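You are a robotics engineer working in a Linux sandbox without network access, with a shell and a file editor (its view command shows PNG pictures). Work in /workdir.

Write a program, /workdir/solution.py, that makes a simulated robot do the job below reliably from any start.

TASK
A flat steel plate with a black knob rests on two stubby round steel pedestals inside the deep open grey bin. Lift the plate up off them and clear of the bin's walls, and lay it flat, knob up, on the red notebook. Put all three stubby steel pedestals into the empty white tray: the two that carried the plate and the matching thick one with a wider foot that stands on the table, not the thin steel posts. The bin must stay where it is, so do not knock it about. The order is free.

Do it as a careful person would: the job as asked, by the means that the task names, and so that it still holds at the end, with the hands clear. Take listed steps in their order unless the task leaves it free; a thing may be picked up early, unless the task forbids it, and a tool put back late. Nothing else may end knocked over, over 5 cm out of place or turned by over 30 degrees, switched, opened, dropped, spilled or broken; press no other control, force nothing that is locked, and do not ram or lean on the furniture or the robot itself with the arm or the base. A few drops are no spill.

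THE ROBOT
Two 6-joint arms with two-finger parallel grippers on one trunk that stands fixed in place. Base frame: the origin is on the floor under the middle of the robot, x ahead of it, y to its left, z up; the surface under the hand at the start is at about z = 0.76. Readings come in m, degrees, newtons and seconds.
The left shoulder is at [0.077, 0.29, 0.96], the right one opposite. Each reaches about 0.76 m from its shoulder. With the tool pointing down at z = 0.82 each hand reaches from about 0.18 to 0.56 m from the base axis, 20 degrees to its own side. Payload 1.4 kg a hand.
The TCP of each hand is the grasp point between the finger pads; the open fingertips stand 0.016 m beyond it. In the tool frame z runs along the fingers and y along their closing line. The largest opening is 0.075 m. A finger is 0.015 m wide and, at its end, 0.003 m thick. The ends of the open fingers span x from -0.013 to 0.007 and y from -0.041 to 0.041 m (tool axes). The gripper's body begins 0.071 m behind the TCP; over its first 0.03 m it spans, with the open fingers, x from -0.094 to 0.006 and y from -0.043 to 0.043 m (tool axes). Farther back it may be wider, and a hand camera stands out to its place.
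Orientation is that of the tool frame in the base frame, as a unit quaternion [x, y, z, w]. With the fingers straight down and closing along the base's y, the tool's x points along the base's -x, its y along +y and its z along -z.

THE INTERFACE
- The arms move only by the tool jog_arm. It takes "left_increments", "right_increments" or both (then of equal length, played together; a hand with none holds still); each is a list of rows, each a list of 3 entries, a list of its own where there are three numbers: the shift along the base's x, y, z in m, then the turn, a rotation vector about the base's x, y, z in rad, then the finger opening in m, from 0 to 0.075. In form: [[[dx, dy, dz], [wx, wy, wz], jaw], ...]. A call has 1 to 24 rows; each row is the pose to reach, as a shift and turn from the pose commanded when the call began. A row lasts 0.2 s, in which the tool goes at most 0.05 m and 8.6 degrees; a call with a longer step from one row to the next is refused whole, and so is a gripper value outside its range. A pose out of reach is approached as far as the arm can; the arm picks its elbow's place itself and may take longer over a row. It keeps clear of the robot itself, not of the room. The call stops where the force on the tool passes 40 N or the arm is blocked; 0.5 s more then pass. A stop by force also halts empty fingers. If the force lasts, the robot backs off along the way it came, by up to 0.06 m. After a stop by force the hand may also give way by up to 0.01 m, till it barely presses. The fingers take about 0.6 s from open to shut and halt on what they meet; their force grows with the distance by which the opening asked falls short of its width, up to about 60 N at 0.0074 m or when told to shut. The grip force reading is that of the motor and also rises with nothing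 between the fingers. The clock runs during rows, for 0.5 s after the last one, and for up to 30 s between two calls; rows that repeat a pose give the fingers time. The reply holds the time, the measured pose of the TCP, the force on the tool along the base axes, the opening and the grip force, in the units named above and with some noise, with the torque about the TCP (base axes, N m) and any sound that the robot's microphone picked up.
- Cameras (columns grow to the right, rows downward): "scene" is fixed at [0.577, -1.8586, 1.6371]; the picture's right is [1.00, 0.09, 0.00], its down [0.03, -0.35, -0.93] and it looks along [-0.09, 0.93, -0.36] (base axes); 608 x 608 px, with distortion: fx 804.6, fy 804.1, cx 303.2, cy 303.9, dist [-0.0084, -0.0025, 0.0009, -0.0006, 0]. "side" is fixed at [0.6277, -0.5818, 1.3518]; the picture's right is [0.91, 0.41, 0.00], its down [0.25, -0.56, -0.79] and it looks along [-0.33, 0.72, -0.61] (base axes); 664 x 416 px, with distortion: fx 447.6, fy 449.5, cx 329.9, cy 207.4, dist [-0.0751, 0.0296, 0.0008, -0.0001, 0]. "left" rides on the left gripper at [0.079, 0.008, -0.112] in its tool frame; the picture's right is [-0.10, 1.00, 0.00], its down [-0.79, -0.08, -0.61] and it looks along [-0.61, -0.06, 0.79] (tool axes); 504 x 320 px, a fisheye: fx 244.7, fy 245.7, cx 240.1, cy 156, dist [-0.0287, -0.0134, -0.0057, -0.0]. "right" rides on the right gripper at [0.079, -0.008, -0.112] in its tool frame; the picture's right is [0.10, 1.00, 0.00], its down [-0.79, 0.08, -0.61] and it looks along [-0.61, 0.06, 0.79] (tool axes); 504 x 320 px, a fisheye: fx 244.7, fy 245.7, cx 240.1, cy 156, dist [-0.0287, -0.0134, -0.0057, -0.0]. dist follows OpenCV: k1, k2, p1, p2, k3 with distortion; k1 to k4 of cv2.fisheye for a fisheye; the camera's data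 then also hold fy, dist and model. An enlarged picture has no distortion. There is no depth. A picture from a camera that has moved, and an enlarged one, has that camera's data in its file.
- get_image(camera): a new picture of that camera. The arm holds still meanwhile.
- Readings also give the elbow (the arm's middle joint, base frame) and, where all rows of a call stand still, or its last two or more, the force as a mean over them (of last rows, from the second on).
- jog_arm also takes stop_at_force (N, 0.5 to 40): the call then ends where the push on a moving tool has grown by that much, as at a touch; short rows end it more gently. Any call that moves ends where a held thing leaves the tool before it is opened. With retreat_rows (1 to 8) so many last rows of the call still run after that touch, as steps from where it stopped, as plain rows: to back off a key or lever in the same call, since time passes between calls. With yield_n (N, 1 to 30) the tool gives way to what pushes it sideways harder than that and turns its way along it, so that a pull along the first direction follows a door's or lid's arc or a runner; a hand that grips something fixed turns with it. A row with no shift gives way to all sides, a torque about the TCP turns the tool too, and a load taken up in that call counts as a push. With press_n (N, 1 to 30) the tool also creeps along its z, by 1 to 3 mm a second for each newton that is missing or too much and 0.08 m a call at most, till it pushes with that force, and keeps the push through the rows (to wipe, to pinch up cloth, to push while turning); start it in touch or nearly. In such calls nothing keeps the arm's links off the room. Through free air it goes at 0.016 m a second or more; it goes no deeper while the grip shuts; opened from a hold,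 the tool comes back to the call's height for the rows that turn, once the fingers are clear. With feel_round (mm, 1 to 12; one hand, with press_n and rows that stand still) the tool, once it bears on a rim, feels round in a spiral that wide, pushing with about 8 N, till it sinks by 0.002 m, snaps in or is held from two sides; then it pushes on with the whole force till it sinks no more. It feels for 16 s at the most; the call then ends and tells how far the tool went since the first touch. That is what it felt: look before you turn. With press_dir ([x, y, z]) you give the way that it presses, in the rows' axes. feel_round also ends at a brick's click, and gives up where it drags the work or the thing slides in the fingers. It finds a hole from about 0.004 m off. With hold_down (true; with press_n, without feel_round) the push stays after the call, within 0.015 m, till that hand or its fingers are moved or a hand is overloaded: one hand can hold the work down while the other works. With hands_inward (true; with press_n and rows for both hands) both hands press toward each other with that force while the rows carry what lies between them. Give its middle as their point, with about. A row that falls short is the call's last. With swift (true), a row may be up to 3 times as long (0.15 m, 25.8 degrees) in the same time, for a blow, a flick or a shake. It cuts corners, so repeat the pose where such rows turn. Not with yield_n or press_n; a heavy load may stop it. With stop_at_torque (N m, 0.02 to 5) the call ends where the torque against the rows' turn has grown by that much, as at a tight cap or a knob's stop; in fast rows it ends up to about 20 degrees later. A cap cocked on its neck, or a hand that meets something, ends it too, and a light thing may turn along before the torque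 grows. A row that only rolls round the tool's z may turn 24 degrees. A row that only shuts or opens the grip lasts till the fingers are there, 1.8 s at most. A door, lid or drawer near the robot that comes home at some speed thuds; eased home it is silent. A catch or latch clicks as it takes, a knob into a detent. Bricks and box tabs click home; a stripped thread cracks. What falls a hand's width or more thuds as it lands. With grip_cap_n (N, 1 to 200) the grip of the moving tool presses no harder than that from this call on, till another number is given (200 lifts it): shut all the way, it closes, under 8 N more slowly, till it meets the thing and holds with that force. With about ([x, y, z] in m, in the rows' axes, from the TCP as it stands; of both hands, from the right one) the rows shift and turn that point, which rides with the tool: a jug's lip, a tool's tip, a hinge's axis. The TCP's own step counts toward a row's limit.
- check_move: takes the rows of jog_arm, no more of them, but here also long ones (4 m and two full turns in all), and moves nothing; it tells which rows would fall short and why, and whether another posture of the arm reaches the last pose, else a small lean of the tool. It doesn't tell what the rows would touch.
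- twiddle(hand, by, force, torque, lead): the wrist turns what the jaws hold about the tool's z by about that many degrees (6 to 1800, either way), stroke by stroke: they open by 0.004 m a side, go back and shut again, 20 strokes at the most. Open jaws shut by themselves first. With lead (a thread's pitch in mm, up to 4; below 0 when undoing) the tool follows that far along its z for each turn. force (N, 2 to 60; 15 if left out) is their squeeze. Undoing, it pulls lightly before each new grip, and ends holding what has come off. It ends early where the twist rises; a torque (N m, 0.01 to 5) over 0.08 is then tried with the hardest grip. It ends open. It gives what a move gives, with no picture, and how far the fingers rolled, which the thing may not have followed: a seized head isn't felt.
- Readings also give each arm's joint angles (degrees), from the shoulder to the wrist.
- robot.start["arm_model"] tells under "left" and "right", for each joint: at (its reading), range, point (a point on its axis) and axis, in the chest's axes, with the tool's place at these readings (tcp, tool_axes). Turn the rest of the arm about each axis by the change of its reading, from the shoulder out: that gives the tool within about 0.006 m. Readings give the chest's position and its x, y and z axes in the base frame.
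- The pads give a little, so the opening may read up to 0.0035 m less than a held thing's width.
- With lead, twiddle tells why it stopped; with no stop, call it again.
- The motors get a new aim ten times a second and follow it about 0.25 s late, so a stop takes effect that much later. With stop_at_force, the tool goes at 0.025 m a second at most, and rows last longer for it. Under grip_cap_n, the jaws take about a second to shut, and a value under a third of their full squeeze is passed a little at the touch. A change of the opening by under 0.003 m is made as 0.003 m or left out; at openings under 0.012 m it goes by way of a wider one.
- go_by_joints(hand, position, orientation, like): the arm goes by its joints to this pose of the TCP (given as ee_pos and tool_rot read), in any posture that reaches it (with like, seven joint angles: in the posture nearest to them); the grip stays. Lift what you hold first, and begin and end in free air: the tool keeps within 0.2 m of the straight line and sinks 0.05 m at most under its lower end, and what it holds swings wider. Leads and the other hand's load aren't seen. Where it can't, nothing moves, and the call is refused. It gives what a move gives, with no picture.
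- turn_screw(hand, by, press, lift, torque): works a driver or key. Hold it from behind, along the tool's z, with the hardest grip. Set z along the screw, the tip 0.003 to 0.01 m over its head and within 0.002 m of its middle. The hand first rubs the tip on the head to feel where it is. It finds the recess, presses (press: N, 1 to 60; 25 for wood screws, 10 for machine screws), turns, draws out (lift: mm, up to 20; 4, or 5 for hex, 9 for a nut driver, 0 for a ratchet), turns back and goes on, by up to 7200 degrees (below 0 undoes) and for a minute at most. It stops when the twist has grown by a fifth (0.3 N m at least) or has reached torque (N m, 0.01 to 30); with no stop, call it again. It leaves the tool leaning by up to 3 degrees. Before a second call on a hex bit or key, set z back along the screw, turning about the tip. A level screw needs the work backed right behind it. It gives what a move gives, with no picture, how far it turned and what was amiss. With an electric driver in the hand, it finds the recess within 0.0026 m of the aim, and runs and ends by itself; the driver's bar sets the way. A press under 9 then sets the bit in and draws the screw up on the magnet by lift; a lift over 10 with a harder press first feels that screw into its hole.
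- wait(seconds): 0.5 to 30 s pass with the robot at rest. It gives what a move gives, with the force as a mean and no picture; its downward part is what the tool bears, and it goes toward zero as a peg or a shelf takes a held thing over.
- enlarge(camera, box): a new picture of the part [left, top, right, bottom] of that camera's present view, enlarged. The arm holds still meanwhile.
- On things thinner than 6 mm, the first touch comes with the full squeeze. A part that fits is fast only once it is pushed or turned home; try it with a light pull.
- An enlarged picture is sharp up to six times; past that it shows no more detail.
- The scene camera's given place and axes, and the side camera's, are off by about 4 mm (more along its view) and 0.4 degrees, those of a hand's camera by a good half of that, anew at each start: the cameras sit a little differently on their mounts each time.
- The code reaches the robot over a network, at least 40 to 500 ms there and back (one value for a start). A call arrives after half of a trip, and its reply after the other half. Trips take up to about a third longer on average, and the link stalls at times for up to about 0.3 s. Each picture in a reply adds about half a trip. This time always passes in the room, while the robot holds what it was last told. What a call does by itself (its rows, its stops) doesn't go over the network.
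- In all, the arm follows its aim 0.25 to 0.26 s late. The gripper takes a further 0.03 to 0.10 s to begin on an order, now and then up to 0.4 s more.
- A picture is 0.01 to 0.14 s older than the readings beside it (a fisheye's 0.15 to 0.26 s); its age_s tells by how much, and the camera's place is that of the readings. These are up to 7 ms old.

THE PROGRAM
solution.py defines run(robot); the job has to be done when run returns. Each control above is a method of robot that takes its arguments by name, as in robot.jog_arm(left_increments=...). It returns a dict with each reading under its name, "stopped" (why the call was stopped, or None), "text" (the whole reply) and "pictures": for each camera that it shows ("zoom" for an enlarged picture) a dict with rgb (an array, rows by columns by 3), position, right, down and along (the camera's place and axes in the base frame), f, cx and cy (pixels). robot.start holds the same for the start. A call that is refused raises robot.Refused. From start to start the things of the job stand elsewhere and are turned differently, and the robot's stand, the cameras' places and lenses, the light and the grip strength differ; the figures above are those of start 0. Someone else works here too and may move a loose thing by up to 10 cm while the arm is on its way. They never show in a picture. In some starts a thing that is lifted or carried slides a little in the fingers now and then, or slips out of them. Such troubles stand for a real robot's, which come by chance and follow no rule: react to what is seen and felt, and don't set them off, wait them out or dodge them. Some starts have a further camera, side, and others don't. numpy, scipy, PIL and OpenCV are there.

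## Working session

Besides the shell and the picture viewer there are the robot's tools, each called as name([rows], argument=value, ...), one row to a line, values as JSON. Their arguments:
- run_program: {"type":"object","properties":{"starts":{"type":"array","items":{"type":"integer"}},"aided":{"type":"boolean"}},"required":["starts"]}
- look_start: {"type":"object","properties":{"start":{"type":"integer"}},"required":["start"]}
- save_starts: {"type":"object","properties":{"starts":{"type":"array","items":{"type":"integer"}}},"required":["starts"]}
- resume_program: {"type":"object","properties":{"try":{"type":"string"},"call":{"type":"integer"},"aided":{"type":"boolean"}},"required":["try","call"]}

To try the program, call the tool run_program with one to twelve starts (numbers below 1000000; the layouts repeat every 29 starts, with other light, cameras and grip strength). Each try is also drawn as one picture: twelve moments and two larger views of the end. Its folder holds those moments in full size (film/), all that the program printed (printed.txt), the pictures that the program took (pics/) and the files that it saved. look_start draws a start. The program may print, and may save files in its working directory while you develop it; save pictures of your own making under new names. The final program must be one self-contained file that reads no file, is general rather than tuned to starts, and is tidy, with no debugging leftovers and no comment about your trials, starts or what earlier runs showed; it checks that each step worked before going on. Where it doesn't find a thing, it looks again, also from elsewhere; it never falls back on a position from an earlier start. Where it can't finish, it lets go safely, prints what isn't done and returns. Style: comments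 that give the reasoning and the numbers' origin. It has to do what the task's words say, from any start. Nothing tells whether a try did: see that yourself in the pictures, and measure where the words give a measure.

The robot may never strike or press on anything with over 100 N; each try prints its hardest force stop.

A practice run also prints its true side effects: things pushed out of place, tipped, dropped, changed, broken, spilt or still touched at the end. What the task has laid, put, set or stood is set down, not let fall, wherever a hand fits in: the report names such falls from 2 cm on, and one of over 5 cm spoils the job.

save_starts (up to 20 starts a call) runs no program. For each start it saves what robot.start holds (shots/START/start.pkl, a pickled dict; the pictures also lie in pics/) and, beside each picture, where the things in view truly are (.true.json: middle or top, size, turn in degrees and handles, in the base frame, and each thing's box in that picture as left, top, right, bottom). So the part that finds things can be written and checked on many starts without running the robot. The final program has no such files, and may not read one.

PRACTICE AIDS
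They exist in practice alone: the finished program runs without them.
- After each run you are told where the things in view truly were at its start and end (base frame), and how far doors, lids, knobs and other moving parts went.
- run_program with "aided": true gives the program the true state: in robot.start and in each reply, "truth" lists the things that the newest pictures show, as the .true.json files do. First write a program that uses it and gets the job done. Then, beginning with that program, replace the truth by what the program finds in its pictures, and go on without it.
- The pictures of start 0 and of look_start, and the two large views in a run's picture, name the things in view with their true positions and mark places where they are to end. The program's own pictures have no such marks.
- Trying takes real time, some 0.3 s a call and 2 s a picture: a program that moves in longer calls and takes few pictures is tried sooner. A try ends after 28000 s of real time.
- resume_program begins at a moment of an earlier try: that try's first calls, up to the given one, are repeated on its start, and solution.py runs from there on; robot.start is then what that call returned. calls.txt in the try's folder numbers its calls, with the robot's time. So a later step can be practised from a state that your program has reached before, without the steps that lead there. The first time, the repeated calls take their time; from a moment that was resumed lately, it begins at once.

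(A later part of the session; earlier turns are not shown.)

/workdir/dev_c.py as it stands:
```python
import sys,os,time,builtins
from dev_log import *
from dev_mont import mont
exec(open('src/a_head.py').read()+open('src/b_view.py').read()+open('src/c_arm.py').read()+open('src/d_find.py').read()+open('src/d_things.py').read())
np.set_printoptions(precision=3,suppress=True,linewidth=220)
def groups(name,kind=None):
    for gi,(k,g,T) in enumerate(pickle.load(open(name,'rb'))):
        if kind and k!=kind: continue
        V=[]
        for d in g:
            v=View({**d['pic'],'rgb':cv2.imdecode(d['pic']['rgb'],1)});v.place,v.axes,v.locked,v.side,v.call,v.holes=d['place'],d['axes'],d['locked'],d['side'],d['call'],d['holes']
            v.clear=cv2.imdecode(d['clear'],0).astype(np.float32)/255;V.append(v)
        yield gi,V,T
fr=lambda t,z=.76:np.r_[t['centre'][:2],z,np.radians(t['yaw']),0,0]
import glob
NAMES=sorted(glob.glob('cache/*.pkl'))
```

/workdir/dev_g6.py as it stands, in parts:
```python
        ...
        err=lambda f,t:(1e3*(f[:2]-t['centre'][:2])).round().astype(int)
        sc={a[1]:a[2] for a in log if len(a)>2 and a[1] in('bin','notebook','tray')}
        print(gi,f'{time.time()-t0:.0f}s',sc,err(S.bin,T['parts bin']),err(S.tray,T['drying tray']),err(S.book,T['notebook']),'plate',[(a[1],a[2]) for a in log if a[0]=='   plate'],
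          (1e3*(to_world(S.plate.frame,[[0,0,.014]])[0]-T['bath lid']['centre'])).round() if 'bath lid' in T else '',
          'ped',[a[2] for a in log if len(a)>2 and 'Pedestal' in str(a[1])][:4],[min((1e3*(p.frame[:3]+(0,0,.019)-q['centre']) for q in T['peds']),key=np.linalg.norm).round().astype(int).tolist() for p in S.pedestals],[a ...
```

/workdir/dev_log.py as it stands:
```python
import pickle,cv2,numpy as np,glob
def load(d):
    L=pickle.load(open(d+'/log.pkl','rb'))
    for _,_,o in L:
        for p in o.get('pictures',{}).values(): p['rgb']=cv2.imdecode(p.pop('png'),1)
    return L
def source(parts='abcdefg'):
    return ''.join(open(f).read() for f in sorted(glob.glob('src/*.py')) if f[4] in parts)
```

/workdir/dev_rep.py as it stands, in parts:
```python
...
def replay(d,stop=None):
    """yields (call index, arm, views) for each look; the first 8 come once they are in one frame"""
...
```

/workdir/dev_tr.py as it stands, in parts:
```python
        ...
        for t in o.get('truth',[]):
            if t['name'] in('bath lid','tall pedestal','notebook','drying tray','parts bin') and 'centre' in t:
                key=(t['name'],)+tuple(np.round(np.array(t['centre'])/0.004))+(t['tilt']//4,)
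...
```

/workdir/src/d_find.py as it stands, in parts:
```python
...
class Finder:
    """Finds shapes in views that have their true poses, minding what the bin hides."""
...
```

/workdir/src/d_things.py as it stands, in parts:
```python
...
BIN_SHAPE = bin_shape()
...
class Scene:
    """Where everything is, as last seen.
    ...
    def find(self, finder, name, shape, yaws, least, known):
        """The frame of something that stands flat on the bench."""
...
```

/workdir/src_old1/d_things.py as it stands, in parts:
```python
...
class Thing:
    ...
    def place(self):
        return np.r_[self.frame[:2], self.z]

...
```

```bash
cd /workdir; cat > dev_cache.py <<'E'
"""replay logs -> cache/<run>.pkl: list of groups (kind, views, truth), views shifted into the true frame"""
from dev_rep import *
print=lambda *a:None
def things(T): return [t for t in T if 'centre' in t and t['name'] in('bath lid','tall pedestal','notebook','drying tray','parts bin')]
for d in sys.argv[1:]:
    looks=[vs for _,_,vs in replay(d)]
    if not looks: continue
    T0={}
    for t in things(load(d)[0][2].get('truth',[]))+[t for vs in looks[:8] for t in things(vs[0].truth)]: T0.setdefault(t['name'],t)
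    f=Scene().find(Finder([v for vs in looks[:8] for v in vs if len(vs[0].holes)]),'bin',BIN_SHAPE,[0],.2,None)
    off=np.round((f[:2]-T0['parts bin']['centre'][:2]-.0125)/.025)*.025+.0125
    groups=[]
    for vs in looks:
        vs[0].place[:2]-=off;wide=vs[0].jaw>.07
        if groups and wide and groups[-1][-1][0].jaw>.07 and not (len(groups[-1])>=6 and vs[0].side!=groups[-1][-1][0].side or len(groups[-1])>=8): groups[-1].append(vs)
        else: groups.append([vs])
    out=[]
    for g in groups:
        T={'peds':[]}
        for vs in g:
            for t in things(vs[0].truth):
                if t['name']=='tall pedestal':
                    if not any(np.allclose(t['centre'],u['centre'],atol=.004) for u in T['peds']): T['peds'].append(t)
                else: T[t['name']]=t
        for k in ('parts bin','drying tray','notebook'): T0[k]=T.setdefault(k,T0.get(k))
        out.append(('survey' if g[0][0].jaw>.07 else 'hover',[dict(pic=dict(rgb=cv2.imencode('.png',v.rgb)[1],position=v.place,right=v.axes[:,0],down=v.axes[:,1],along=v.axes[:,2],f=v.focal[0],fy=v.focal[1],cx=v.centre[0],cy=v.centre[1],model='fisheye' if v.fisheye else '',dist=v.dist),clear=cv2.imencode('.png',(v.clear*255).astype(np.uint8))[1],locked=len(vs[0].holes)>0,side=v.side,call=v.call,holes=v.holes,jaw=v.jaw) for vs in g for v in vs],T))
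    pickle.dump(out,open('cache/'+os.path.basename(d)+'.pkl','wb'));builtins.print(d,off,[(k[0],len(g)) for k,g,_ in out],flush=True)
E
sed -i "s/v.place,v.axes,v.locked,v.side,v.call,v.holes=d\['place'\],d\['axes'\],/v.locked,v.side,v.call,v.holes=/" dev_c.py; cat dev_g6.py
export OMP_NUM_THREADS=1 OPENBLAS_NUM_THREADS=1; (python3 dev_cache.py runs/008* runs/009_start[014] runs/010_start0 > /tmp/a.txt 2>&1 &) ; python3 dev_cache.py runs/009_start[5678] runs/010_start3 > /tmp/b.txt 2>&1; sleep 12; cat /tmp/a.txt /tmp/b.txt
```

```text
exec(open('dev_c.py').read())
for n in (sys.argv[1:] or NAMES):
    S=Scene();print('=====',n)
    for gi,V,T in groups(n,'survey'):
        if gi>6 : continue
        V=[v for v in V if v.locked];t0=time.time();log=[]
        print=lambda *a:log.append(a)
        try: S.update(V)
        except Trouble as e: log.append(('T',str(e)))
        print=builtins.print
        err=lambda f,t:(1e3*(f[:2]-t['centre'][:2])).round().astype(int)
        sc={a[1]:a[2] for a in log if len(a)>2 and a[1] in('bin','notebook','tray')}
        print(gi,f'{time.time()-t0:.0f}s',sc,err(S.bin,T['parts bin']),err(S.tray,T['drying tray']),err(S.book,T['notebook']),'plate',[(a[1],a[2]) for a in log if a[0]=='   plate'],
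          (1e3*(to_world(S.plate.frame,[[0,0,.014]])[0]-T['bath lid']['centre'])).round() if 'bath lid' in T else '',
          'ped',[a[2] for a in log if len(a)>2 and 'Pedestal' in str(a[1])][:4],[min((1e3*(p.frame[:3]+(0,0,.019)-q['centre']) for q in T['peds']),key=np.linalg.norm).round().astype(int).tolist() for p in S.pedestals],[a for a in log if a[0]=='T'],flush=True)
   [right lock 141] [-8.1  7.3 -3.2 57.4 55.9 38.2]
   [right lock 96] [  8.9 -13.4  -4.1 -32.3 -20.1  -4.6]
   [right lock 100] [ 10.  -11.2   0.3   1.6  -0.4   1.1]
   [right lock 55] [ 8.4 12.8 -0.6 -1.4 -2.2  0.6]
   cells [[0.04, -0.16], [-0.11, 0.07], [0.01, 0.03], [0.05, -0.97]]
   [left lock 132] [ -3.8   1.   -2.8 -58.5  22.9 -14.8]
   [left lock 169] [ 2.  -6.  -1.1 27.   0.6 -1.3]
   [left lock 78] [  5.  -10.9  -0.6  -6.1  -4.3  -3.8]
   [left lock 179] [ 4.4 11.8  0.4 -2.  -0.1 -0. ]
   cells [[-0.11, -0.99], [0.05, -0.03], [0.09, -0.04], [-0.03, -0.93]]
offset scores [510. 416. 266. 238.]
   [right lock 67] [ 1.4 -0.4 -0.8  1.1 -2.1 -1. ]
   [right lock 100] [-1.1  0.2 -0.   2.2 -1.7  1.2]
   [right lock 53] [-0.  -0.4 -0.3 -0.6 -1.9  0.9]
   [left lock 140] [ 0.2  0.5  0.   4.3 -2.   1.4]
   [left lock 113] [ 0.2 -1.2 -0.2  4.8  2.2 -0.6]
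   [left lock 168] [ 0.5  0.1 -0.3 -2.2 -2.2 -0.5]
   [right lock 139] [ 1.   0.8 -1.1 -1.2 -0.4 -0.4]
   [right lock 125] [-0.7  0.7  0.5  2.2 -1.3  0.9]
   [right lock 83] [-0.9 -0.5 -0.4  0.4 -1.2  1.3]
   [left lock 171] [0.4 1.  0.2 1.4 0.5 2.6]
   [left lock 85] [-0.3 -0.6 -0.5  1.4  1.3 -2. ]
   [left lock 163] [ 0.6 -1.5 -0.3 -2.3 -2.1 -0.4]
   [right lock 67] [ 1.1 -0.8 -0.8  2.3 -0.1 -0.2]
   [right lock 99] [-0.9  0.6  0.  -0.1 -0.6  0.7]
   [right lock 53] [-0.1 -0.3 -0.5 -1.2 -1.5  1.3]
   [left lock 143] [0.1 0.9 0.3 2.4 0.6 2.2]
   [left lock 114] [-0.3 -0.9  0.   1.6 -0.3 -1.3]
   [left lock 168] [ 0.5 -0.9 -0.1 -1.2 -0.8 -1.7]
   [right lock 138] [ 1.1  0.7 -0.4 -0.5  0.7 -0.9]
   [right lock 128] [ 0.   0.4  0.8  1.3 -0.1  0.1]
   [right lock 76] [-0.7  0.2  0.  -0.7  0.1  1.1]
   [left lock 169] [0.3 1.  0.3 0.5 0.4 2.6]
   [left lock 84] [-0.4 -0.8 -0.9  1.9  1.6 -1.4]
   [left lock 159] [ 0.1 -0.9 -0.4 -1.7 -1.2 -0.5]
   [right lock 67] [ 1.  -0.4 -0.5 -0.3  1.2 -0.5]
   [right lock 100] [-0.4  0.5  0.5  0.3 -0.7  0.1]
   [right lock 51] [-0.  -0.7 -0.5 -0.2 -0.3  1.5]
   [left lock 141] [0.2 0.7 0.6 2.7 1.1 1.9]
   [left lock 117] [-0.2 -0.7  0.1  1.6  0.3 -2.1]
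   [left lock 171] [ 0.   0.1 -0.1 -1.5 -2.  -0.1]
   [right lock 133] [ 0.9  0.7 -0.2 -0.5 -0.1 -1.3]
   [right lock 129] [-0.3  0.2  0.4  1.7 -1.4  0. ]
   [right lock 77] [-0.6  0.1  0.4 -0.6 -1.   1.4]
   [left lock 171] [0.4 0.7 0.3 1.1 0.4 2.7]
   [left lock 82] [-0.5 -0.6 -0.7  1.8 -0.7 -0.8]
   [left lock 157] [ 0.6 -0.9 -0.3 -1.8 -1.6 -0.8]
   [right lock 69] [ 0.8 -0.3 -0.3 -2.   1.  -1.4]
   [right lock 103] [-0.7  0.3  0.1  0.7 -1.5  0.2]
   [right lock 54] [ 0.2 -0.6 -0.5 -0.2  0.2  1.4]
   [left lock 144] [-0.1  0.8  0.4  1.6 -0.6  1.8]
   [left lock 112] [-0.6 -0.6 -0.1 -0.2 -0.4 -1.6]
   [left lock 170] [ 0.1 -0.1  0.  -1.6 -1.9 -0.8]
   [right lock 141] [ 0.6  0.3 -0.3 -0.2 -0.7 -1.3]
   [right lock 124] [-0.2  0.2  0.5  1.2 -0.4  0. ]
   [right lock 86] [-0.7 -0.4  0.1  1.5 -1.5  1.2]
   [left lock 171] [0.3 0.6 0.4 0.6 1.  2.1]
   [left lock 84] [-0.5 -0.7 -0.9  2.2  0.4 -0.9]
   [left lock 161] [ 0.2 -0.8 -0.4 -1.7 -2.  -0.8]
   [right lock 69] [ 0.8 -0.3 -0.3 -0.6  0.2 -0.8]
   [right lock 98] [-0.6  0.3  0.5 -0.4 -0.8 -0.3]
   [right lock 49] [ 0.3 -0.6 -0.2  0.5 -0.8  1.3]
   [left lock 143] [0.3 0.7 0.4 1.5 1.6 2.1]
   [left lock 114] [-0.  -0.8 -0.1  1.1  0.8 -1. ]
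   [left lock 170] [-0.1 -0.3  0.1 -0.8 -1.7 -1.4]
   [right lock 138] [-0.1  0.6 -0.2 -0.3 -0.5  0.2]
   [right lock 126] [ 0.1  0.2  0.4  1.2 -0.4 -0.4]
   [right lock 80] [-0.9  0.   0.   0.4 -1.1  0.9]
   [left lock 171] [ 0.3  0.7 -0.2  0.3  0.5  2.6]
   [left lock 82] [-0.  -0.4 -0.1  2.4  0.8 -1.1]
   [left lock 161] [ 0.4 -1.1 -0.3 -1.6 -2.2 -1.3]
   bin 0.57 [ 0.487 -0.162  0.76   0.001]
runs/008_start3 [-0.013 -0.013] [('s', 8), ('h', 1), ('s', 6), ('s', 6), ('s', 6), ('s', 6), ('s', 6), ('s', 6), ('s', 6), ('s', 6), ('s', 6), ('h', 1), ('s', 6)]
   [right lock 174] [   1.6  -17.2    6.    43.2   30.  -106.8]
   [right lock 119] [  2.  -11.2  -1.9   5.1 -14.1  -7. ]
   [right lock 108] [ 5.7  7.4  0.4 -1.1 -2.9  1.6]
   [right lock 51] [ 7.7  2.  -0.7 -0.7 -1.9  0.5]
   cells [[-0.02, 0.99], [-0.03, 1.06], [0.01, -0.01], [0.03, -0.03]]
   [left lock 126] [  8.5  11.2  -2.2 -23.3  28.4  80.3]
   [left lock 138] [ 11.5 -12.1   0.4   6.6 -11.8   4.6]
   [left lock 86] [-12.4  11.2   0.5   1.9   0.3  -4.8]
   [left lock 172] [-9.2 11.3 -1.  -1.8 -1.6 -1.1]
   cells [[-1.07, -0.03], [-0.95, 0.96], [0.05, 0.04], [-0.03, 0.04]]
offset scores [580. 484. 346. 317.]
   [right lock 100] [ 1.  -0.6 -0.4 -1.8 -0.5 -2.5]
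   [right lock 107] [-0.2  0.6 -0.2  0.5 -0.6  0.8]
   [right lock 52] [-0.3  0.7 -0.1 -0.9 -0.3  1.6]
   [left lock 143] [-0.3  1.9 -0.1  0.8  0.1  4.3]
   [left lock 71] [ 0.6 -1.   0.6 -0.5  1.7 -2.7]
   [left lock 168] [ 0.4 -0.9 -0.7 -1.1 -0.2 -1.3]
   [left lock 62] [-2.   1.5 -1.2  2.8 -1.   3.3]
   [left lock 147] [ 0.1  0.9  0.2  1.2 -0.5  1.4]
   [left lock 76] [-0.1 -0.9  0.6 -0.1 -0.  -3.2]
   [left lock 172] [ 0.7 -0.3 -0.8 -1.  -0.5 -1.6]
   [right lock 103] [ 0.4 -0.3  0.2  0.1  0.9 -1.8]
   [right lock 108] [ 0.1  0.3 -0.1 -0.6  0.2 -0.2]
   [right lock 55] [-0.7  0.4 -0.1  0.5 -0.8  1.6]
   [right lock 106] [ 0.4  0.3 -0.5 -0.7  1.3 -0.1]
   [right lock 105] [ 0.1  0.2  0.   0.3 -0.9 -0.5]
   [right lock 55] [-0.5  0.4 -0.3 -2.   0.3  1.6]
   [left lock 143] [-0.3  1.5  0.1  1.  -0.9  4.1]
   [left lock 77] [-0.  -1.4 -0.2  0.6 -0.5 -2.4]
   [left lock 172] [ 0.5 -0.6 -0.2 -1.8 -0.8 -2. ]
   [right lock 33] [ 0.4 -1.3 -0.   0.2  0.2 -2.7]
   [right lock 101] [-0.3  0.1  0.2 -0.9 -0.5  0.4]
   [right lock 107] [-0.3 -0.2  0.   1.1 -0.8  0.1]
   [right lock 54] [ 0.2  0.6  0.2 -0.8  1.4  1.8]
   [left lock 145] [-0.1  1.7  0.2  0.5 -0.5  3.6]
   [left lock 75] [-0.6 -1.7 -0.5  1.2 -2.9  0. ]
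   [left lock 171] [ 0.4 -0.3  0.1 -2.2  0.4 -2.6]
   [left lock 65] [-1.3  2.4  0.   1.   2.4  2.5]
   [left lock 148] [ 0.3  1.   0.1  1.5 -1.   3.3]
   [left lock 80] [-0.5 -1.4  0.   1.  -1.5 -2. ]
   [left lock 175] [ 0.4 -0.5 -0.3 -1.9  0.4 -1.9]
   [right lock 107] [ 0.6 -0.6  0.3  1.3  0.4 -2.3]
   [right lock 109] [-0.1  0.4  0.   0.3 -1.1  0.4]
   [right lock 57] [-0.6  0.5 -0.2 -1.2 -1.   0.7]
   [left lock 150] [0.1 1.  0.1 0.8 0.5 4. ]
   [left lock 70] [-0.4 -1.  -0.   1.6 -1.  -1.1]
   [left lock 176] [ 0.7 -0.6 -0.2 -3.2 -0.5 -2.2]
   [right lock 131] [ 0.6 -0.8  0.2  1.  -0.1 -1.8]
   [right lock 118] [ 0.2  0.4  0.1  0.9 -0.1  0.6]
   [right lock 75] [-0.7  1.  -0.6 -1.2 -1.2  1.4]
   [left lock 134] [-0.4  1.4  0.1  0.1 -0.5  3.2]
   [left lock 104] [ 0.1 -1.  -0.1  2.   1.2 -1. ]
   [left lock 182] [ 0.1 -0.3 -0.5 -0.7 -0.3 -2.4]
   [right lock 68] [ 1.2 -0.8 -0.6  2.8  1.4 -0.5]
   [right lock 92] [-0.6  0.6  0.1 -1.3 -1.  -0.5]
   [right lock 54] [-0.2  0.6  0.1 -0.7 -0.6  1.1]
   bin 0.55 [ 0.512 -0.138  0.76   0.   ]
runs/009_start0 [0.013 0.013] [('s', 8), ('h', 1), ('s', 6), ('h', 1), ('s', 6), ('h', 1), ('s', 6), ('h', 1), ('s', 6), ('h', 1), ('s', 6), ('s', 6), ('s', 6)]
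   [right lock 171] [  8.3 -15.   -1.8  10.1  36.6 -60.3]
   [right lock 99] [  9.6  -9.8  -1.9  -3.9 -29.8 -10. ]
   [right lock 94] [-10.5 -12.9  -0.6   1.6  -1.8   4.8]
   [right lock 49] [-12.6 -12.    0.9   0.3   0.2   1.3]
   cells [[0.03, 1.04], [-0.04, 0.95], [1.0, 0.97], [1.0, 1.05]]
   [left lock 135] [-11.5 -14.2  -2.9  36.2  19.8 -33.7]
   [left lock 140] [-11.9 -16.2   1.6   9.4  -4.2   1.6]
   [left lock 73] [-8.9  2.5 -0.4  3.4  1.6 -3.8]
   [left lock 145] [-5.7  5.  -1.1 -1.2 -2.  -1.9]
   cells [[-0.08, 0.89], [0.08, 0.98], [0.03, 0.06], [-0.03, 0.06]]
offset scores [608. 469. 351. 303.]
   [right lock 20] [ 0.1 -4.6  0.8 -0.1  1.4  1.5]
   [right lock 109] [ 0.2  3.4 -0.3 -3.6  2.  -4.5]
   [right lock 105] [-0.8  1.4 -0.  -0.3 -3.3  2.8]
   [right lock 49] [-0.6  0.3 -0.2 -0.3 -2.8  1.3]
   [left lock 134] [-0.2  1.7  0.5  0.9 -1.4  4.2]
   [left lock 68] [-0.1 -1.8 -0.2 -0.  -3.3 -2.5]
   [left lock 162] [ 0.1  0.1  0.  -2.3 -1.7 -1.6]
   [left lock 62] [-1.7  2.  -0.5 -0.8  1.7  0.7]
   [left lock 139] [-0.2  0.2  0.8  0.6 -2.4  1.1]
   [left lock 73] [ 0.4 -0.7  0.  -2.  -0.5 -2. ]
   [left lock 163] [ 0.1 -0.5 -0.1 -1.1 -0.7 -1.6]
   [right lock 111] [ 0.8  0.1  0.   0.3  0.1 -4.7]
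   [right lock 106] [-0.5  1.1  0.2 -0.9 -1.6  2.1]
   [right lock 49] [-0.4  0.4 -0.4 -0.4 -1.9  1.6]
   [right lock 109] [ 0.9  0.2 -0.3  0.2  2.3 -3.6]
   [right lock 103] [-0.6  1.1 -0.  -0.2 -2.8  2.7]
   [right lock 52] [-0.5  0.2 -0.9 -0.7 -3.1  1.1]
   [left lock 145] [-0.3  0.9  0.5  1.4 -1.7  2.3]
   [left lock 70] [ 0.2 -0.7 -0.  -1.2 -0.7 -1.3]
   [left lock 163] [ 0.  -0.6 -0.1 -1.4 -0.8 -2.1]
   [right lock 25] [ 1.3 -1.5  0.6  3.9  2.9 -2.8]
   [right lock 115] [-0.1  1.2  0.3 -0.6 -0.3 -0.7]
   [right lock 106] [-0.2  1.   0.  -0.4 -0.9  1.8]
   [right lock 51] [-0.4 -0.1 -0.4 -0.2 -1.1  1. ]
   [left lock 144] [ 0.   1.3  0.4  0.7 -0.8  3.7]
   [left lock 70] [ 0.3 -1.1 -0.  -0.6 -1.1 -2.1]
   [left lock 160] [-0.1 -0.3 -0.1 -0.9 -0.1 -1.7]
   [left lock 70] [-0.6 -0.4 -0.1 -0.1  4.3  1.1]
   [left lock 140] [ 0.6  1.3 -0.2  2.4 -2.2  3.8]
   [left lock 73] [ 0.  -1.1 -0.3 -1.3 -0.5 -2.5]
   [left lock 162] [-0.1 -0.4 -0.  -1.8  0.1 -1.8]
   [right lock 109] [ 0.2 -0.4  0.4  0.4  0.1 -3.6]
   [right lock 109] [-0.5  1.1 -0.   0.7 -2.4  2. ]
   [right lock 49] [ 0.2 -0.1  0.1 -0.2 -0.1  2.5]
   bin 0.59 [ 0.462 -0.138  0.76   0.003]
runs/009_start1 [0.013 0.013] [('s', 8), ('h', 1), ('s', 6), ('h', 1), ('s', 6), ('h', 1), ('s', 6), ('h', 1), ('s', 6), ('h', 1), ('s', 6)]
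   [right lock 154] [  6.7 -14.    2.    5.1  20.6  12.7]
   [right lock 120] [ 11.3  12.1   0.6  -2.7 -18.5  -6.9]
   [right lock 108] [-11.5  10.3   0.8   2.1  -3.5   1.8]
   [right lock 45] [-8.2  8.3 -0.6 -2.6 -0.2  0.7]
   cells [[-0.9, -0.06], [-1.13, -0.95], [-0.0, -0.99], [0.03, -1.0]]
   [left lock 137] [-12.4   7.7  -2.4  -4.9  30.7  -6.3]
   [left lock 148] [ -4.8 -15.9   2.4  13.8 -30.4   7.8]
   [left lock 80] [-3.1  4.8 -0.2 -0.8  1.1 -4.6]
   [left lock 188] [-1.9  7.3 -1.3 -2.2 -1.2  0.1]
   cells [[0.01, -0.05], [-0.01, 0.97], [0.01, 0.04], [-0.01, 0.04]]
offset scores [611. 395. 278. 274.]
   [right lock 83] [ 1.5 -1.  -1.2 -2.1  0.6 -3.2]
   [right lock 118] [-0.5  1.1  0.4  0.7 -2.7  2.2]
   [right lock 38] [-1.   1.5 -0.8 -3.4 -2.7  0.2]
   [left lock 130] [ 0.2  1.7  0.3  0.8 -0.9  3.7]
   [left lock 75] [-0.5 -1.6 -0.2  2.   1.3 -2. ]
   [left lock 166] [ 0.1 -0.5 -0.4 -1.9 -0.3 -1.3]
   [left lock 61] [-0.9  2.8 -1.3  0.6  0.9  1.5]
   [left lock 137] [-0.1  0.5  0.9 -0.1 -2.2  2. ]
   [left lock 72] [-0.3 -1.  -0.5  1.2  0.2 -2.2]
   [left lock 172] [ 0.3 -0.8 -0.2 -1.5  0.2 -1.2]
   [right lock 106] [ 0.8 -1.5 -0.   0.8 -0.7 -2.8]
   [right lock 116] [-0.2  0.9  0.4  1.8 -2.   2.8]
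   [right lock 38] [ 0.3  0.  -0.3 -1.   1.3  1. ]
   [right lock 106] [ 0.4 -0.7 -0.2  0.5 -0.2 -3. ]
   [right lock 116] [-0.3  0.7  0.1  1.3 -1.5  2.9]
   [right lock 42] [ 0.4 -0.1  0.1  0.   1.3  0.8]
   [left lock 138] [ 0.4  1.2  0.3  0.1 -1.   3.5]
   [left lock 74] [-0.1 -1.3 -0.   2.3  0.7 -2.2]
   [left lock 175] [-0.1 -0.5  0.1 -1.1 -0.6 -2.4]
   [right lock 99] [ 0.1 -0.3 -0.8 -1.6  0.3 -3. ]
   [right lock 118] [-0.1  0.7  0.3  0.1  0.2  1.7]
   [right lock 46] [ 0.4  0.2 -0.3  0.5 -0.2  0.8]
   [left lock 140] [ 0.3  0.9  0.2  0.1 -0.9  3.9]
   [left lock 74] [-0.5 -1.7 -0.2  2.8 -0.4 -1. ]
   [left lock 173] [ 0.2 -0.6 -0.4 -1.1  0.5 -2. ]
   [right lock 31] [-0.8 -1.6  0.1  1.1  2.9  0.5]
   [right lock 80] [ 1.  -0.5 -0.3  0.7  1.  -1.6]
   [right lock 90] [-0.2  1.   0.6 -0.8 -0.3  1.2]
   [right lock 44] [-0.2  0.4 -0.3 -0.4 -0.7  0.5]
   [left lock 131] [-0.1  1.5  0.4  0.1 -3.7  3.2]
   [left lock 99] [-0.  -1.5 -0.5  2.5  1.  -1.3]
   [left lock 170] [-0.4 -0.3 -0.1 -0.9 -0.7 -2. ]
   [right lock 27] [-0.3 -1.2 -0.3 -0.6  1.4 -1.2]
   [right lock 123] [ 0.6 -0.6  0.1  0.7  1.7 -0.9]
   [right lock 127] [0.2 0.4 0.3 0.4 0.2 1. ]
   [right lock 64] [-0.9  1.5 -0.3 -3.  -1.9  0.6]
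   [left lock 141] [ 0.5  1.3  0.3 -1.  -0.6  3.3]
   [left lock 83] [-0.1 -0.9  0.1  0.4 -0.1 -1.3]
   [left lock 170] [ 0.2 -0.7  0.2 -2.4 -0.4 -1.8]
   [right lock 88] [-0.7 -1.3  0.   3.9  2.8 -1.3]
   bin 0.56 [ 0.487 -0.162  0.76  -0.003]
runs/009_start4 [-0.013 -0.013] [('s', 8), ('h', 1), ('s', 6), ('h', 1), ('s', 6), ('h', 1), ('s', 6), ('h', 1), ('s', 6), ('h', 1), ('s', 6), ('h', 1), ('s', 6), ('h', 1)]
   [right lock 172] [   1.8  -17.2    5.6   43.3   29.4 -106.6]
   [right lock 115] [  1.4 -11.4  -1.5   5.6 -14.4  -7.3]
   [right lock 98] [ 6.   7.6  0.8 -1.7 -1.8  2.1]
   [right lock 53] [ 8.6  3.3 -0.7 -2.9 -1.8  0.7]
   cells [[-0.01, 1.02], [0.01, 1.04], [-0.0, -0.01], [0.0, -0.05]]
   [left lock 130] [  8.   11.8  -2.2 -24.8  27.3  79.7]
   [left lock 141] [ 11.9 -11.9   0.5   8.1 -13.4   5.6]
   [left lock 87] [-10.1  12.    1.3   0.9   7.9  -6.1]
   [left lock 175] [-4.7 11.8 -2.1  0.6 -3.5 -0.1]
   cells [[-1.02, -1.08], [-0.96, -0.01], [0.01, -0.95], [-0.03, -0.96]]
offset scores [464. 378. 295. 226.]
   [right lock 94] [ 1.  -1.1 -0.5 -2.   1.1 -3.7]
   [right lock 98] [0.2 0.7 0.3 0.5 0.6 0.1]
   [right lock 64] [-0.3  0.6 -0.1 -0.5 -1.5  2. ]
   [left lock 146] [-0.8  1.3  0.   1.  -1.4  4.3]
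   [left lock 65] [-0.3 -1.  -0.  -2.  -0.6 -2.6]
   [left lock 172] [ 0.1 -0.4 -0.5 -1.7 -0.8 -1.4]
   [left lock 62] [-1.5  2.6 -0.9 -1.  -1.1  3.4]
   [left lock 155] [-0.4  0.4  0.6  0.4 -2.5  1.1]
   [left lock 69] [-1.  -1.4 -0.8  0.7 -4.9 -0.5]
   [left lock 173] [ 0.7 -0.6 -0.2 -1.9  1.3 -2.5]
   [right lock 100] [ 0.4 -0.4 -0.1  0.5  1.2 -3.1]
   [right lock 108] [ 0.   0.9 -0.  -0.5 -0.3  1.1]
   [right lock 61] [-0.3  0.2  0.1 -0.8 -0.3  1.4]
   [right lock 97] [ 0.4 -0.4 -0.6 -1.5 -0.4 -3.2]
   [right lock 105] [-0.2  0.5  0.2  1.3 -1.2  1.4]
   [right lock 65] [-0.4  0.  -0.1 -0.4 -0.2  0.9]
   [left lock 159] [-0.4  1.4  0.4 -0.2 -1.5  3.5]
   [left lock 69] [-0.6 -1.5 -0.1  1.  -1.7 -1.3]
   [left lock 172] [ 0.7 -0.4 -0.2 -1.2  0.5 -2. ]
   [right lock 25] [ 0.5 -0.9 -0.4 -0.9  1.2 -0.9]
   [right lock 103] [-0.1 -0.   0.3 -1.2 -0.1 -1.6]
   [right lock 99] [-0.1  0.   0.   1.2 -0.5  0.7]
   [right lock 67] [ 0.   0.6  0.1 -0.4  0.2  1.8]
   [left lock 152] [0.4 1.2 0.3 0.6 0.3 3.8]
   [left lock 67] [-0.8 -2.4 -0.1  5.1 -2.3 -1. ]
   [left lock 173] [ 0.5 -0.1 -0.4 -2.   1.  -1.8]
   [left lock 70] [-1.3  2.7  0.8 -0.9  0.5  3.4]
   [left lock 147] [-0.3  1.  -0.5  1.9 -0.7  2.9]
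   [left lock 77] [-1.  -1.4 -1.  -0.7 -3.7 -1.8]
   [left lock 179] [ 0.7 -0.5  0.2 -1.6  0.9 -1.9]
   [right lock 105] [-0.  -0.3  0.4  1.4  0.2 -1.6]
   [right lock 103] [ 0.2  0.6  0.1 -0.3  0.1  0.6]
   [right lock 62] [ 0.1  0.4 -0.2 -1.5 -0.3  1.3]
   bin 0.47 [ 0.512 -0.139  0.76  -0.005]
runs/010_start0 [0.013 0.013] [('s', 13), ('h', 1), ('s', 11), ('h', 1), ('s', 11), ('h', 1), ('s', 11), ('h', 1), ('s', 11), ('h', 1), ('s', 11)]
   [right lock 138] [-13.1  16.9  -1.2 -13.8  -9.3  68. ]
   [right lock 103] [ -8.6 -11.5  -2.  -13.2   3.9  -4.1]
   [right lock 111] [ -8.6 -10.2  -0.   -0.7   3.    2.3]
   [right lock 58] [ -8.9 -10.5   0.1   0.9  -0.6   1.7]
   cells [[0.09, -0.96], [-0.07, -0.0], [-0.03, -0.03], [0.01, -0.02]]
   [left lock 126] [-12.5  12.1  -1.7 -41.6 -13.7  15.1]
   [left lock 126] [13.1 -1.1  0.4 26.3  6.9  0.1]
   [left lock 78] [-2.8 -7.6 -0.   1.  -0.4 -4. ]
   [left lock 179] [-2.8 -9.1  0.  -1.  -0.1 -1.7]
   cells [[-0.12, -1.06], [-0.93, -0.05], [0.1, 0.05], [-0.06, 0.06]]
offset scores [634. 416. 336. 301.]
   [right lock 104] [ 0.7 -1.5 -1.2 -1.1  0.4 -4. ]
   [right lock 87] [-0.   0.9  0.  -0.4  1.1  1.2]
   [right lock 63] [-1.   0.7 -0.1  0.1 -1.4  0.4]
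   [left lock 116] [-0.1  2.   0.7  1.2 -0.2  4.1]
   [left lock 63] [-0.7 -1.  -0.2 -2.1  1.  -2.9]
   [left lock 154] [ 0.1 -0.5 -0.4 -1.2  1.4 -1.9]
   [left lock 70] [-1.   2.5 -1.   0.6  1.8  2.3]
   [left lock 123] [ 0.3  0.9  0.7  2.1 -3.1  3.7]
   [left lock 69] [-0.6 -1.9 -0.2  2.2 -0.8 -2.2]
   [left lock 154] [ 0.1 -0.4 -0.4 -1.2  0.9 -2.5]
   [right lock 108] [ 0.9 -0.9 -0.1  0.6  2.2 -2.4]
   [right lock 89] [-0.2  0.8  0.1  0.1  0.1  1.9]
   [right lock 58] [-0.4  0.4 -0.  -0.6 -0.2  0.4]
   [right lock 80] [ 0.2 -0.4 -0.7  1.9  0.9 -0.4]
   [right lock 69] [-0.5  0.1  0.3 -0.2 -1.1 -0.2]
   [right lock 52] [-0.   0.3 -0.2  0.9  0.8  0.9]
   [left lock 129] [ 0.2  1.2  0.8  0.8 -1.   3.1]
   [left lock 98] [ 0.1 -1.9 -0.2  3.2  0.5 -0.1]
   [left lock 167] [-0.2 -0.4 -0.4 -0.5  1.3 -2.6]
   [right lock 23] [ 0.5  0.9 -1.4 -1.6  1.5  0. ]
   [right lock 105] [ 0.6 -1.3 -0.8 -0.7  0.7 -2.9]
   [right lock 90] [ 0.2  0.2  0.1 -0.3  1.1  0.8]
   [right lock 62] [-0.8  0.5  0.1  0.4 -1.1  0.8]
   [left lock 121] [ 0.5  1.2  0.5  0.7 -1.1  3.5]
   [left lock 65] [-0.6 -1.  -0.   0.1 -0.6 -2.1]
   [left lock 154] [-0.1 -1.  -0.3 -5.4  0.7 -2.5]
   [left lock 55] [-1.1  1.6  0.   0.  -0.9  3.7]
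   [left lock 127] [ 0.5  1.2 -0.2  1.8 -0.5  3.8]
   [left lock 72] [-0.7 -1.4 -0.3  0.9 -1.3 -1.7]
   [left lock 165] [ 0.2 -0.4 -0.2 -1.6  0.5 -2.5]
   [right lock 106] [ 0.8 -0.6  0.1  1.   1.8 -2.2]
   [right lock 96] [ 0.1  0.   0.2 -0.2 -0.   0.4]
   [right lock 68] [-0.3  0.1 -0.1  1.1 -0.7  0.6]
   [left lock 124] [ 0.3  1.1  0.3 -0.7 -1.4  3.6]
   [left lock 72] [-0.6 -0.9 -0.4  0.8 -1.   0. ]
   [left lock 163] [ 0.3 -0.4 -0.3 -1.1  0.2 -1.8]
   [right lock 131] [ 0.4 -1.   0.1  1.9  1.2 -1.4]
   [right lock 114] [ 0.1  0.3 -0.1 -0.5  1.   0.9]
   [right lock 72] [-0.7  0.6 -0.  -0.1 -0.9  0.6]
   bin 0.55 [ 0.537 -0.163  0.76   0.001]
runs/009_start5 [-0.013 -0.013] [('s', 8), ('h', 1), ('s', 6), ('h', 1), ('s', 6), ('h', 1), ('s', 6), ('h', 1), ('s', 6), ('h', 1), ('s', 6), ('s', 6)]
   [right lock 153] [-12.7  -2.9  -0.6  10.8  25.2  50.4]
   [right lock 101] [ -2.1  18.1  -1.4 -18.9 -25.8  -7.5]
   [right lock 93] [-0.9 -7.  -0.6  2.7 -1.   3.6]
   [right lock 46] [-4.4 -8.3 -0.2 -1.9 -1.5  0.6]
   cells [[0.07, -0.02], [-0.08, -1.01], [0.01, -0.01], [0.0, 0.04]]
   [left lock 126] [-11.    6.1  -1.6 -40.2  20.3  -4.4]
   [left lock 149] [-5.9 18.8  1.4 19.8  0.3  0.5]
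   [left lock 70] [ -0.4 -11.7   0.1   0.8   1.   -3. ]
   [left lock 161] [ 2.1 11.7  0.5 -2.1 -1.3 -0.8]
   cells [[-0.08, -0.09], [0.06, -0.0], [0.08, 1.02], [-0.05, 0.06]]
offset scores [584. 410. 282. 260.]
   [right lock 97] [-0.9  1.8 -1.2 -1.3  2.4  2.5]
   [right lock 96] [-0.4 -0.5  0.3  1.5 -2.6 -1.1]
   [right lock 39] [ 0.3 -0.4  0.  -1.  -1.3 -0.2]
   [left lock 151] [-0.   0.9  0.   3.  -2.   3.5]
   [left lock 72] [-0.4 -0.4 -0.1  0.8  2.1 -2.4]
   [left lock 174] [ 0.7 -1.3 -0.1 -0.8  1.  -1.6]
   [right lock 99] [ 0.7 -0.4 -0.9 -0.4  0.3 -2.3]
   [right lock 92] [-0.7  0.6  0.4  1.2 -0.5  2. ]
   [right lock 41] [ 0.3 -0.9 -0.6 -1.1 -1.3  0.7]
   [left lock 140] [ 0.4  1.2  0.1  0.8 -0.4  2.5]
   [left lock 67] [-0.7 -0.3 -0.3  0.4  0.5 -1.6]
   [left lock 173] [ 0.5 -1.3 -0.  -1.2  0.7 -1.9]
   [right lock 30] [ 1.7 -2.5  0.4 -0.6  2.2 -4.6]
   [right lock 63] [ 0.4 -0.5 -0.3  3.5  0.3  1.8]
   [right lock 78] [-1.1  0.6  0.5 -0.2 -2.   0.8]
   [right lock 44] [ 0.5 -0.1 -0.3 -1.9  0.3  0.6]
   [left lock 140] [ 0.2  1.  -0.1  1.5 -1.9  3. ]
   [left lock 97] [-0.5 -0.9 -0.5  2.3  1.6 -1.1]
   [left lock 174] [ 0.4 -0.9 -0.1 -1.  -0.4 -2.7]
   [right lock 95] [ 0.4 -0.3 -0.4 -0.8  0.5 -2.5]
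   [right lock 98] [-0.5  0.8  0.4  0.2 -0.3  1.7]
   [right lock 43] [ 0.8 -0.8 -0.1  0.2  0.9  2.4]
   [left lock 143] [-0.   0.8  0.3  1.2 -0.9  2.7]
   [left lock 67] [-0.4 -0.2 -0.3  0.2  0.2 -1.2]
   [left lock 175] [ 0.2 -1.  -0.4 -1.1  0.8 -2.1]
   [left lock 70] [-2.8  2.7  1.   1.   0.7  2. ]
   [left lock 149] [ 0.1  0.4 -0.5  2.8  0.9  2.2]
   [left lock 72] [-0.5 -0.1  0.1  0.4 -0.3 -2.1]
   [left lock 173] [ 0.8 -1.   0.  -2.3  0.3 -1.4]
   [right lock 98] [ 0.6 -0.1  0.6 -0.   0.3 -2.6]
   [right lock 102] [-0.6  0.7  0.3  0.   0.1  0.6]
   [right lock 40] [ 0.3  0.6 -0.5 -3.3 -0.5  0.2]
   [left lock 139] [-0.1  0.5  0.4  1.4  0.2  2.2]
   [left lock 75] [-0.7  0.1 -0.2  0.7 -0.9 -0.8]
   [left lock 171] [ 0.5 -0.6  0.1 -3.   0.3 -1.5]
   [right lock 116] [ 1.  -0.2  0.2 -0.3  0.  -1.2]
   [right lock 104] [-0.6  0.4  0.4  2.3  0.   1.6]
   [right lock 64] [-0.4 -0.2 -0.3  1.3 -2.2  0.6]
   bin 0.58 [ 0.487 -0.162  0.76  -0.001]
runs/009_start6 [-0.013 -0.013] [('s', 8), ('h', 1), ('s', 6), ('h', 1), ('s', 6), ('h', 1), ('s', 6), ('h', 1), ('s', 6), ('h', 1), ('s', 6), ('s', 6)]
   [right lock 131] [ -8.    1.1   0.3  90.9  35.  -50.3]
   [right lock 82] [  4.8   5.6  -5.3 -33.3  -9.7  -4.3]
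   [right lock 94] [ 6.9  9.5 -0.9 -0.8 -4.5 -0.1]
   [right lock 50] [ 2.1  7.9 -0.2 -1.1  1.3  2. ]
   cells [[-0.03, 0.98], [-0.03, 0.05], [0.01, -0.01], [0.04, -0.01]]
   [left lock 123] [ 10.   -0.2   2.9  22.6 -64.3  17.7]
   [left lock 132] [ 1.9 -7.3 -1.9 12.8 -0.6  3.2]
   [left lock 91] [ 6.3 -8.9 -0.9  1.4 -1.6 -3.7]
   [left lock 169] [ 3.  -6.7 -0.1 -4.6 -0.8 -1.9]
   cells [[-0.02, -0.06], [0.01, -0.03], [0.01, 0.06], [-0.0, 0.02]]
offset scores [682. 534. 397. 389.]
   [right lock 81] [ 1.2 -0.3 -0.5 -1.9  1.8 -1.6]
   [right lock 102] [-0.1  0.8  0.5  0.1 -1.9  0. ]
   [right lock 48] [-1.3  1.  -0.2 -3.7 -2.1  1.2]
   [left lock 130] [0.1 1.8 0.2 2.1 0.6 4.9]
   [left lock 81] [-0.  -1.2 -0.3 -1.1 -0.6 -4.8]
   [left lock 172] [ 0.3 -0.4 -0.1 -1.7 -1.2 -0.4]
   [left lock 88] [-2.4  3.  -1.3  0.3  2.4  1.8]
   [left lock 133] [ 0.3  0.8  0.9  1.1 -2.4  3.8]
   [left lock 77] [ 0.2 -2.  -0.2  2.9 -1.7 -2.9]
   [left lock 172] [ 0.4 -0.5  0.  -1.8 -1.1 -2.2]
   [right lock 93] [ 1.7 -0.9  0.6 -0.5  0.9 -2.1]
   [right lock 99] [-0.3  0.6  0.3  0.7 -1.4 -0.4]
   [right lock 48] [-1.1  1.  -0.5 -2.5 -0.4  2. ]
   [right lock 83] [ 1.  -0.4 -0.2 -0.9  2.9 -0.8]
   [right lock 97] [ 0.4  1.2  0.2 -2.2  0.3 -0.4]
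   [right lock 46] [-1.2 -0.  -0.6  0.5 -1.2  1.5]
   [left lock 140] [-0.1  1.6  0.2  0.   0.4  4.1]
   [left lock 79] [ 0.1 -1.3 -0.4 -0.5 -2.4 -1.4]
   [left lock 171] [ 0.4 -0.7  0.2 -0.9 -0.3 -1.5]
   [right lock 112] [ 1.  -0.5  0.3  0.4 -0.2  0. ]
   [right lock 114] [ 0.7 -0.1  0.   0.7 -0.6 -0.5]
   [right lock 76] [-1.1  1.3  0.1  0.1 -0.9  1.6]
   [left lock 148] [-0.   1.4 -0.2 -0.4 -1.5  4.3]
   [left lock 78] [ 0.3 -1.4 -0.   0.2 -0.  -1. ]
   [left lock 168] [ 0.4 -1.1 -0.4 -2.3 -2.1 -2. ]
   [left lock 55] [-2.5  2.6  1.   1.   3.   2.4]
   [left lock 141] [-1.  -0.4  0.6  1.  -1.7 -1.2]
   [left lock 85] [ 0.4 -0.9 -0.4  0.7 -0.6 -0.9]
   [left lock 178] [ 0.4 -0.5 -0.1 -1.8 -0.6 -2.4]
   [right lock 87] [ 0.9 -0.8  0.1 -0.2 -0.5 -2.1]
   [right lock 105] [-0.4  0.   0.1  0.5 -1.5 -0.1]
   [right lock 45] [-0.2  0.7 -0.4 -1.9  1.5  1.6]
   [left lock 150] [ 0.1  1.2 -0.1 -0.1 -0.5  4.6]
   [left lock 83] [ 0.2 -0.9 -0.1  0.6 -0.4 -3. ]
   [left lock 172] [ 0.6 -0.9 -0.1 -2.  -1.2 -1. ]
   [right lock 117] [ 0.6 -0.3  0.2  0.2  0.  -0.2]
   [right lock 118] [ 0.6 -0.2  0.3  0.8 -1.  -0.9]
   [right lock 76] [-1.2  0.5 -0.3  1.3 -2.6  0.2]
   bin 0.59 [ 0.486 -0.137  0.76  -0.   ]
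runs/009_start7 [-0.013  0.013] [('s', 8), ('h', 1), ('s', 6), ('h', 1), ('s', 6), ('h', 1), ('s', 6), ('h', 1), ('s', 6), ('h', 1), ('s', 6), ('s', 6)]
   [right lock 150] [ 10.4  13.4   4.9  23.7 -27.3 -21.3]
   [right lock 121] [ 15.  -12.4  -3.7 -20.3 -25.7  -7.2]
   [right lock 96] [-8.8  9.4 -2.1  4.4 -0.1  2.4]
   [right lock 51] [10.  10.6  1.  -1.4  2.9  3.8]
   cells [[-0.86, 0.02], [-1.1, 0.96], [-0.0, -0.0], [-1.03, 0.02]]
   [left lock 107] [  9.4  17.7  -1.2  12.  -11.1  -4.8]
   [left lock 136] [ 10.4 -10.8   0.6  11.2 -19.    4.2]
   [left lock 121] [-11.3  12.2  -0.1   2.5  -0.3  -2.7]
   [left lock 193] [ 12.1 -10.2  -0.2  -4.1   1.7  -1.2]
   cells [[0.01, -0.04], [-0.0, 0.97], [1.02, 0.04], [-0.03, 1.02]]
offset scores [682. 582. 444. 438.]
   [right lock 66] [-1.1 -1.  -2.   4.3  3.9 -2.4]
   [right lock 97] [ 0.8 -0.9 -0.6  0.2 -4.  -1.5]
   [right lock 68] [-0.4  0.3  0.5 -0.3  0.1 -1.1]
   [right lock 65] [-0.8  0.8 -0.4  0.6 -1.2  0.5]
   [left lock 133] [-0.4  1.3 -0.7  1.1  0.1  2.1]
   [left lock 109] [-0.3 -1.4 -0.1  3.1 -0.5 -0.9]
   [left lock 214] [-0.   0.1 -0.  -1.3  0.7 -1.4]
   [right lock 135] [-0.2 -1.  -0.7 -0.6 -1.6 -1.2]
   [right lock 127] [ 0.5  0.2  0.   0.1  0.2 -0.3]
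   [right lock 65] [-0.9  0.8 -0.4  0.  -1.4  0.6]
   [left lock 136] [ 0.4  0.9 -0.2  0.3  0.6  2.4]
   [left lock 84] [-0.6 -0.4 -0.6  1.7  0.7 -0.5]
   [left lock 159] [ 0.3 -0.8  0.3 -2.1  0.1 -2.1]
   bin 0.58 [ 0.537 -0.188  0.76   0.001]
runs/009_start8 [-0.013  0.013] [('s', 8), ('h', 1), ('s', 6), ('s', 6)]
   [right lock 136] [-8.4  7.2 -3.4 58.6 53.8 38. ]
   [right lock 97] [-16.3 -13.3  -4.6 -35.2 -21.7  -5.5]
   [right lock 111] [ 10.6 -11.7   0.3   3.1   0.8   1.6]
   [right lock 53] [  9.5 -11.3  -0.3  -1.1  -1.8   0.7]
   cells [[0.06, -0.09], [0.92, 0.02], [0.01, 0.04], [0.01, 0.03]]
   [left lock 129] [ -3.8   0.7  -3.6 -58.8  20.9 -16.2]
   [left lock 168] [ 1.8 -5.6 -0.5 27.7  1.1 -0.1]
   [left lock 74] [ 5.6 12.7 -0.6 -2.7 -4.2 -1.8]
   [left lock 180] [ 6.4 11.8  0.3 -0.7 -0.1 -0.8]
   cells [[-0.1, -1.03], [0.05, -0.02], [0.08, -1.0], [-0.03, -0.94]]
offset scores [475. 344. 218. 208.]
   [right lock 101] [ 1.  -0.4 -1.1 -1.2  0.7 -1.8]
   [right lock 100] [-0.9  0.7  0.2  1.7 -2.5  1.4]
   [right lock 58] [-0.1  0.  -0.5 -1.4 -0.9  1. ]
   [left lock 157] [ 0.4  1.   0.1  3.1 -0.1  3.4]
   [left lock 67] [-0.6 -0.9 -0.7 -0.5 -1.5 -1.7]
   [left lock 173] [ 1.  -0.8  0.2 -1.6  0.5 -0.5]
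   [left lock 58] [-1.2  2.2 -1.2  6.6  1.4  2.9]
   [left lock 160] [-0.1 -0.5  0.8 -0.5  0.2 -1.3]
   [left lock 73] [-0.3 -0.2 -0.1  1.2 -0.  -1.1]
   [left lock 175] [ 0.9 -1.2  0.1 -2.1 -0.8 -0.9]
   [right lock 100] [ 0.8 -0.4  0.4  1.5  0.3 -1. ]
   [right lock 110] [-0.9  0.2  0.3  1.6 -2.1  0.1]
   [right lock 55] [ 0.4 -0.  -0.4 -0.1 -1.2  2.1]
   [right lock 101] [ 0.7 -0.4 -1.  -0.4  1.9 -1.6]
   [right lock 105] [-0.9  0.6  0.7  0.7 -1.4  1.1]
   [right lock 55] [-0.1  0.  -0.6 -0.5 -0.1  1.4]
   [left lock 171] [0.4 0.8 0.5 1.5 1.  2.2]
   [left lock 70] [-0.3 -0.6 -0.1  0.7 -0.  -0.7]
   [left lock 175] [ 0.6 -0.9 -0.2 -1.6 -1.3 -1. ]
   [right lock 21] [-0.1 -3.3  0.9  0.2  0.8 -4.1]
   [right lock 107] [ 0.1  0.3 -0.3 -1.4 -0.1 -0.4]
   [right lock 107] [-0.5  0.3  0.4  1.7 -0.9  1.3]
   [right lock 58] [-0.   0.3 -1.2 -0.9 -0.9  1.8]
   [left lock 171] [ 0.1  0.7  0.5  0.7 -0.2  2. ]
   [left lock 79] [ 0.1 -0.2 -0.2  1.1  3.3 -1.9]
   [left lock 173] [ 0.5 -1.  -0.2 -1.  -2.2 -1.5]
   [right lock 72] [ 0.7 -0.4  0.2  1.6 -1.2 -0.2]
   [right lock 98] [-0.8  0.2  0.3  1.4 -0.9 -0.6]
   [right lock 50] [ 0.8 -0.4 -0.7 -0.3  0.2  0.9]
   [left lock 146] [0.2 0.7 0.7 0.  1.9 2. ]
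   [left lock 118] [-0.3 -1.1 -0.1  3.2  0.3 -0.7]
   [left lock 179] [-0.1 -0.4  0.1 -2.7 -1.4 -1.6]
   [left lock 86] [-1.2  1.3  0.7  0.2 -0.   2.5]
   [left lock 166] [ 0.2  1.  -0.6  2.2  0.7  2.9]
   [left lock 76] [-0.9 -0.6 -0.2  0.3 -2.3 -1.7]
   [left lock 178] [ 0.6 -0.7  0.1 -1.4 -1.3 -1. ]
   [right lock 107] [ 0.5  0.1  0.5  0.9 -0.4 -0.9]
   [right lock 107] [-0.8  0.8  0.4  0.3 -0.2  0.6]
   [right lock 59] [ 0.2  0.2 -0.  -0.5 -1.2  1.2]
   bin 0.47 [ 0.487 -0.163  0.76  -0.001]
runs/010_start3 [-0.013 -0.013] [('s', 13), ('h', 1), ('s', 11), ('h', 1), ('s', 11), ('h', 1), ('s', 11), ('h', 1), ('s', 11), ('s', 11), ('h', 1), ('s', 11)]
```

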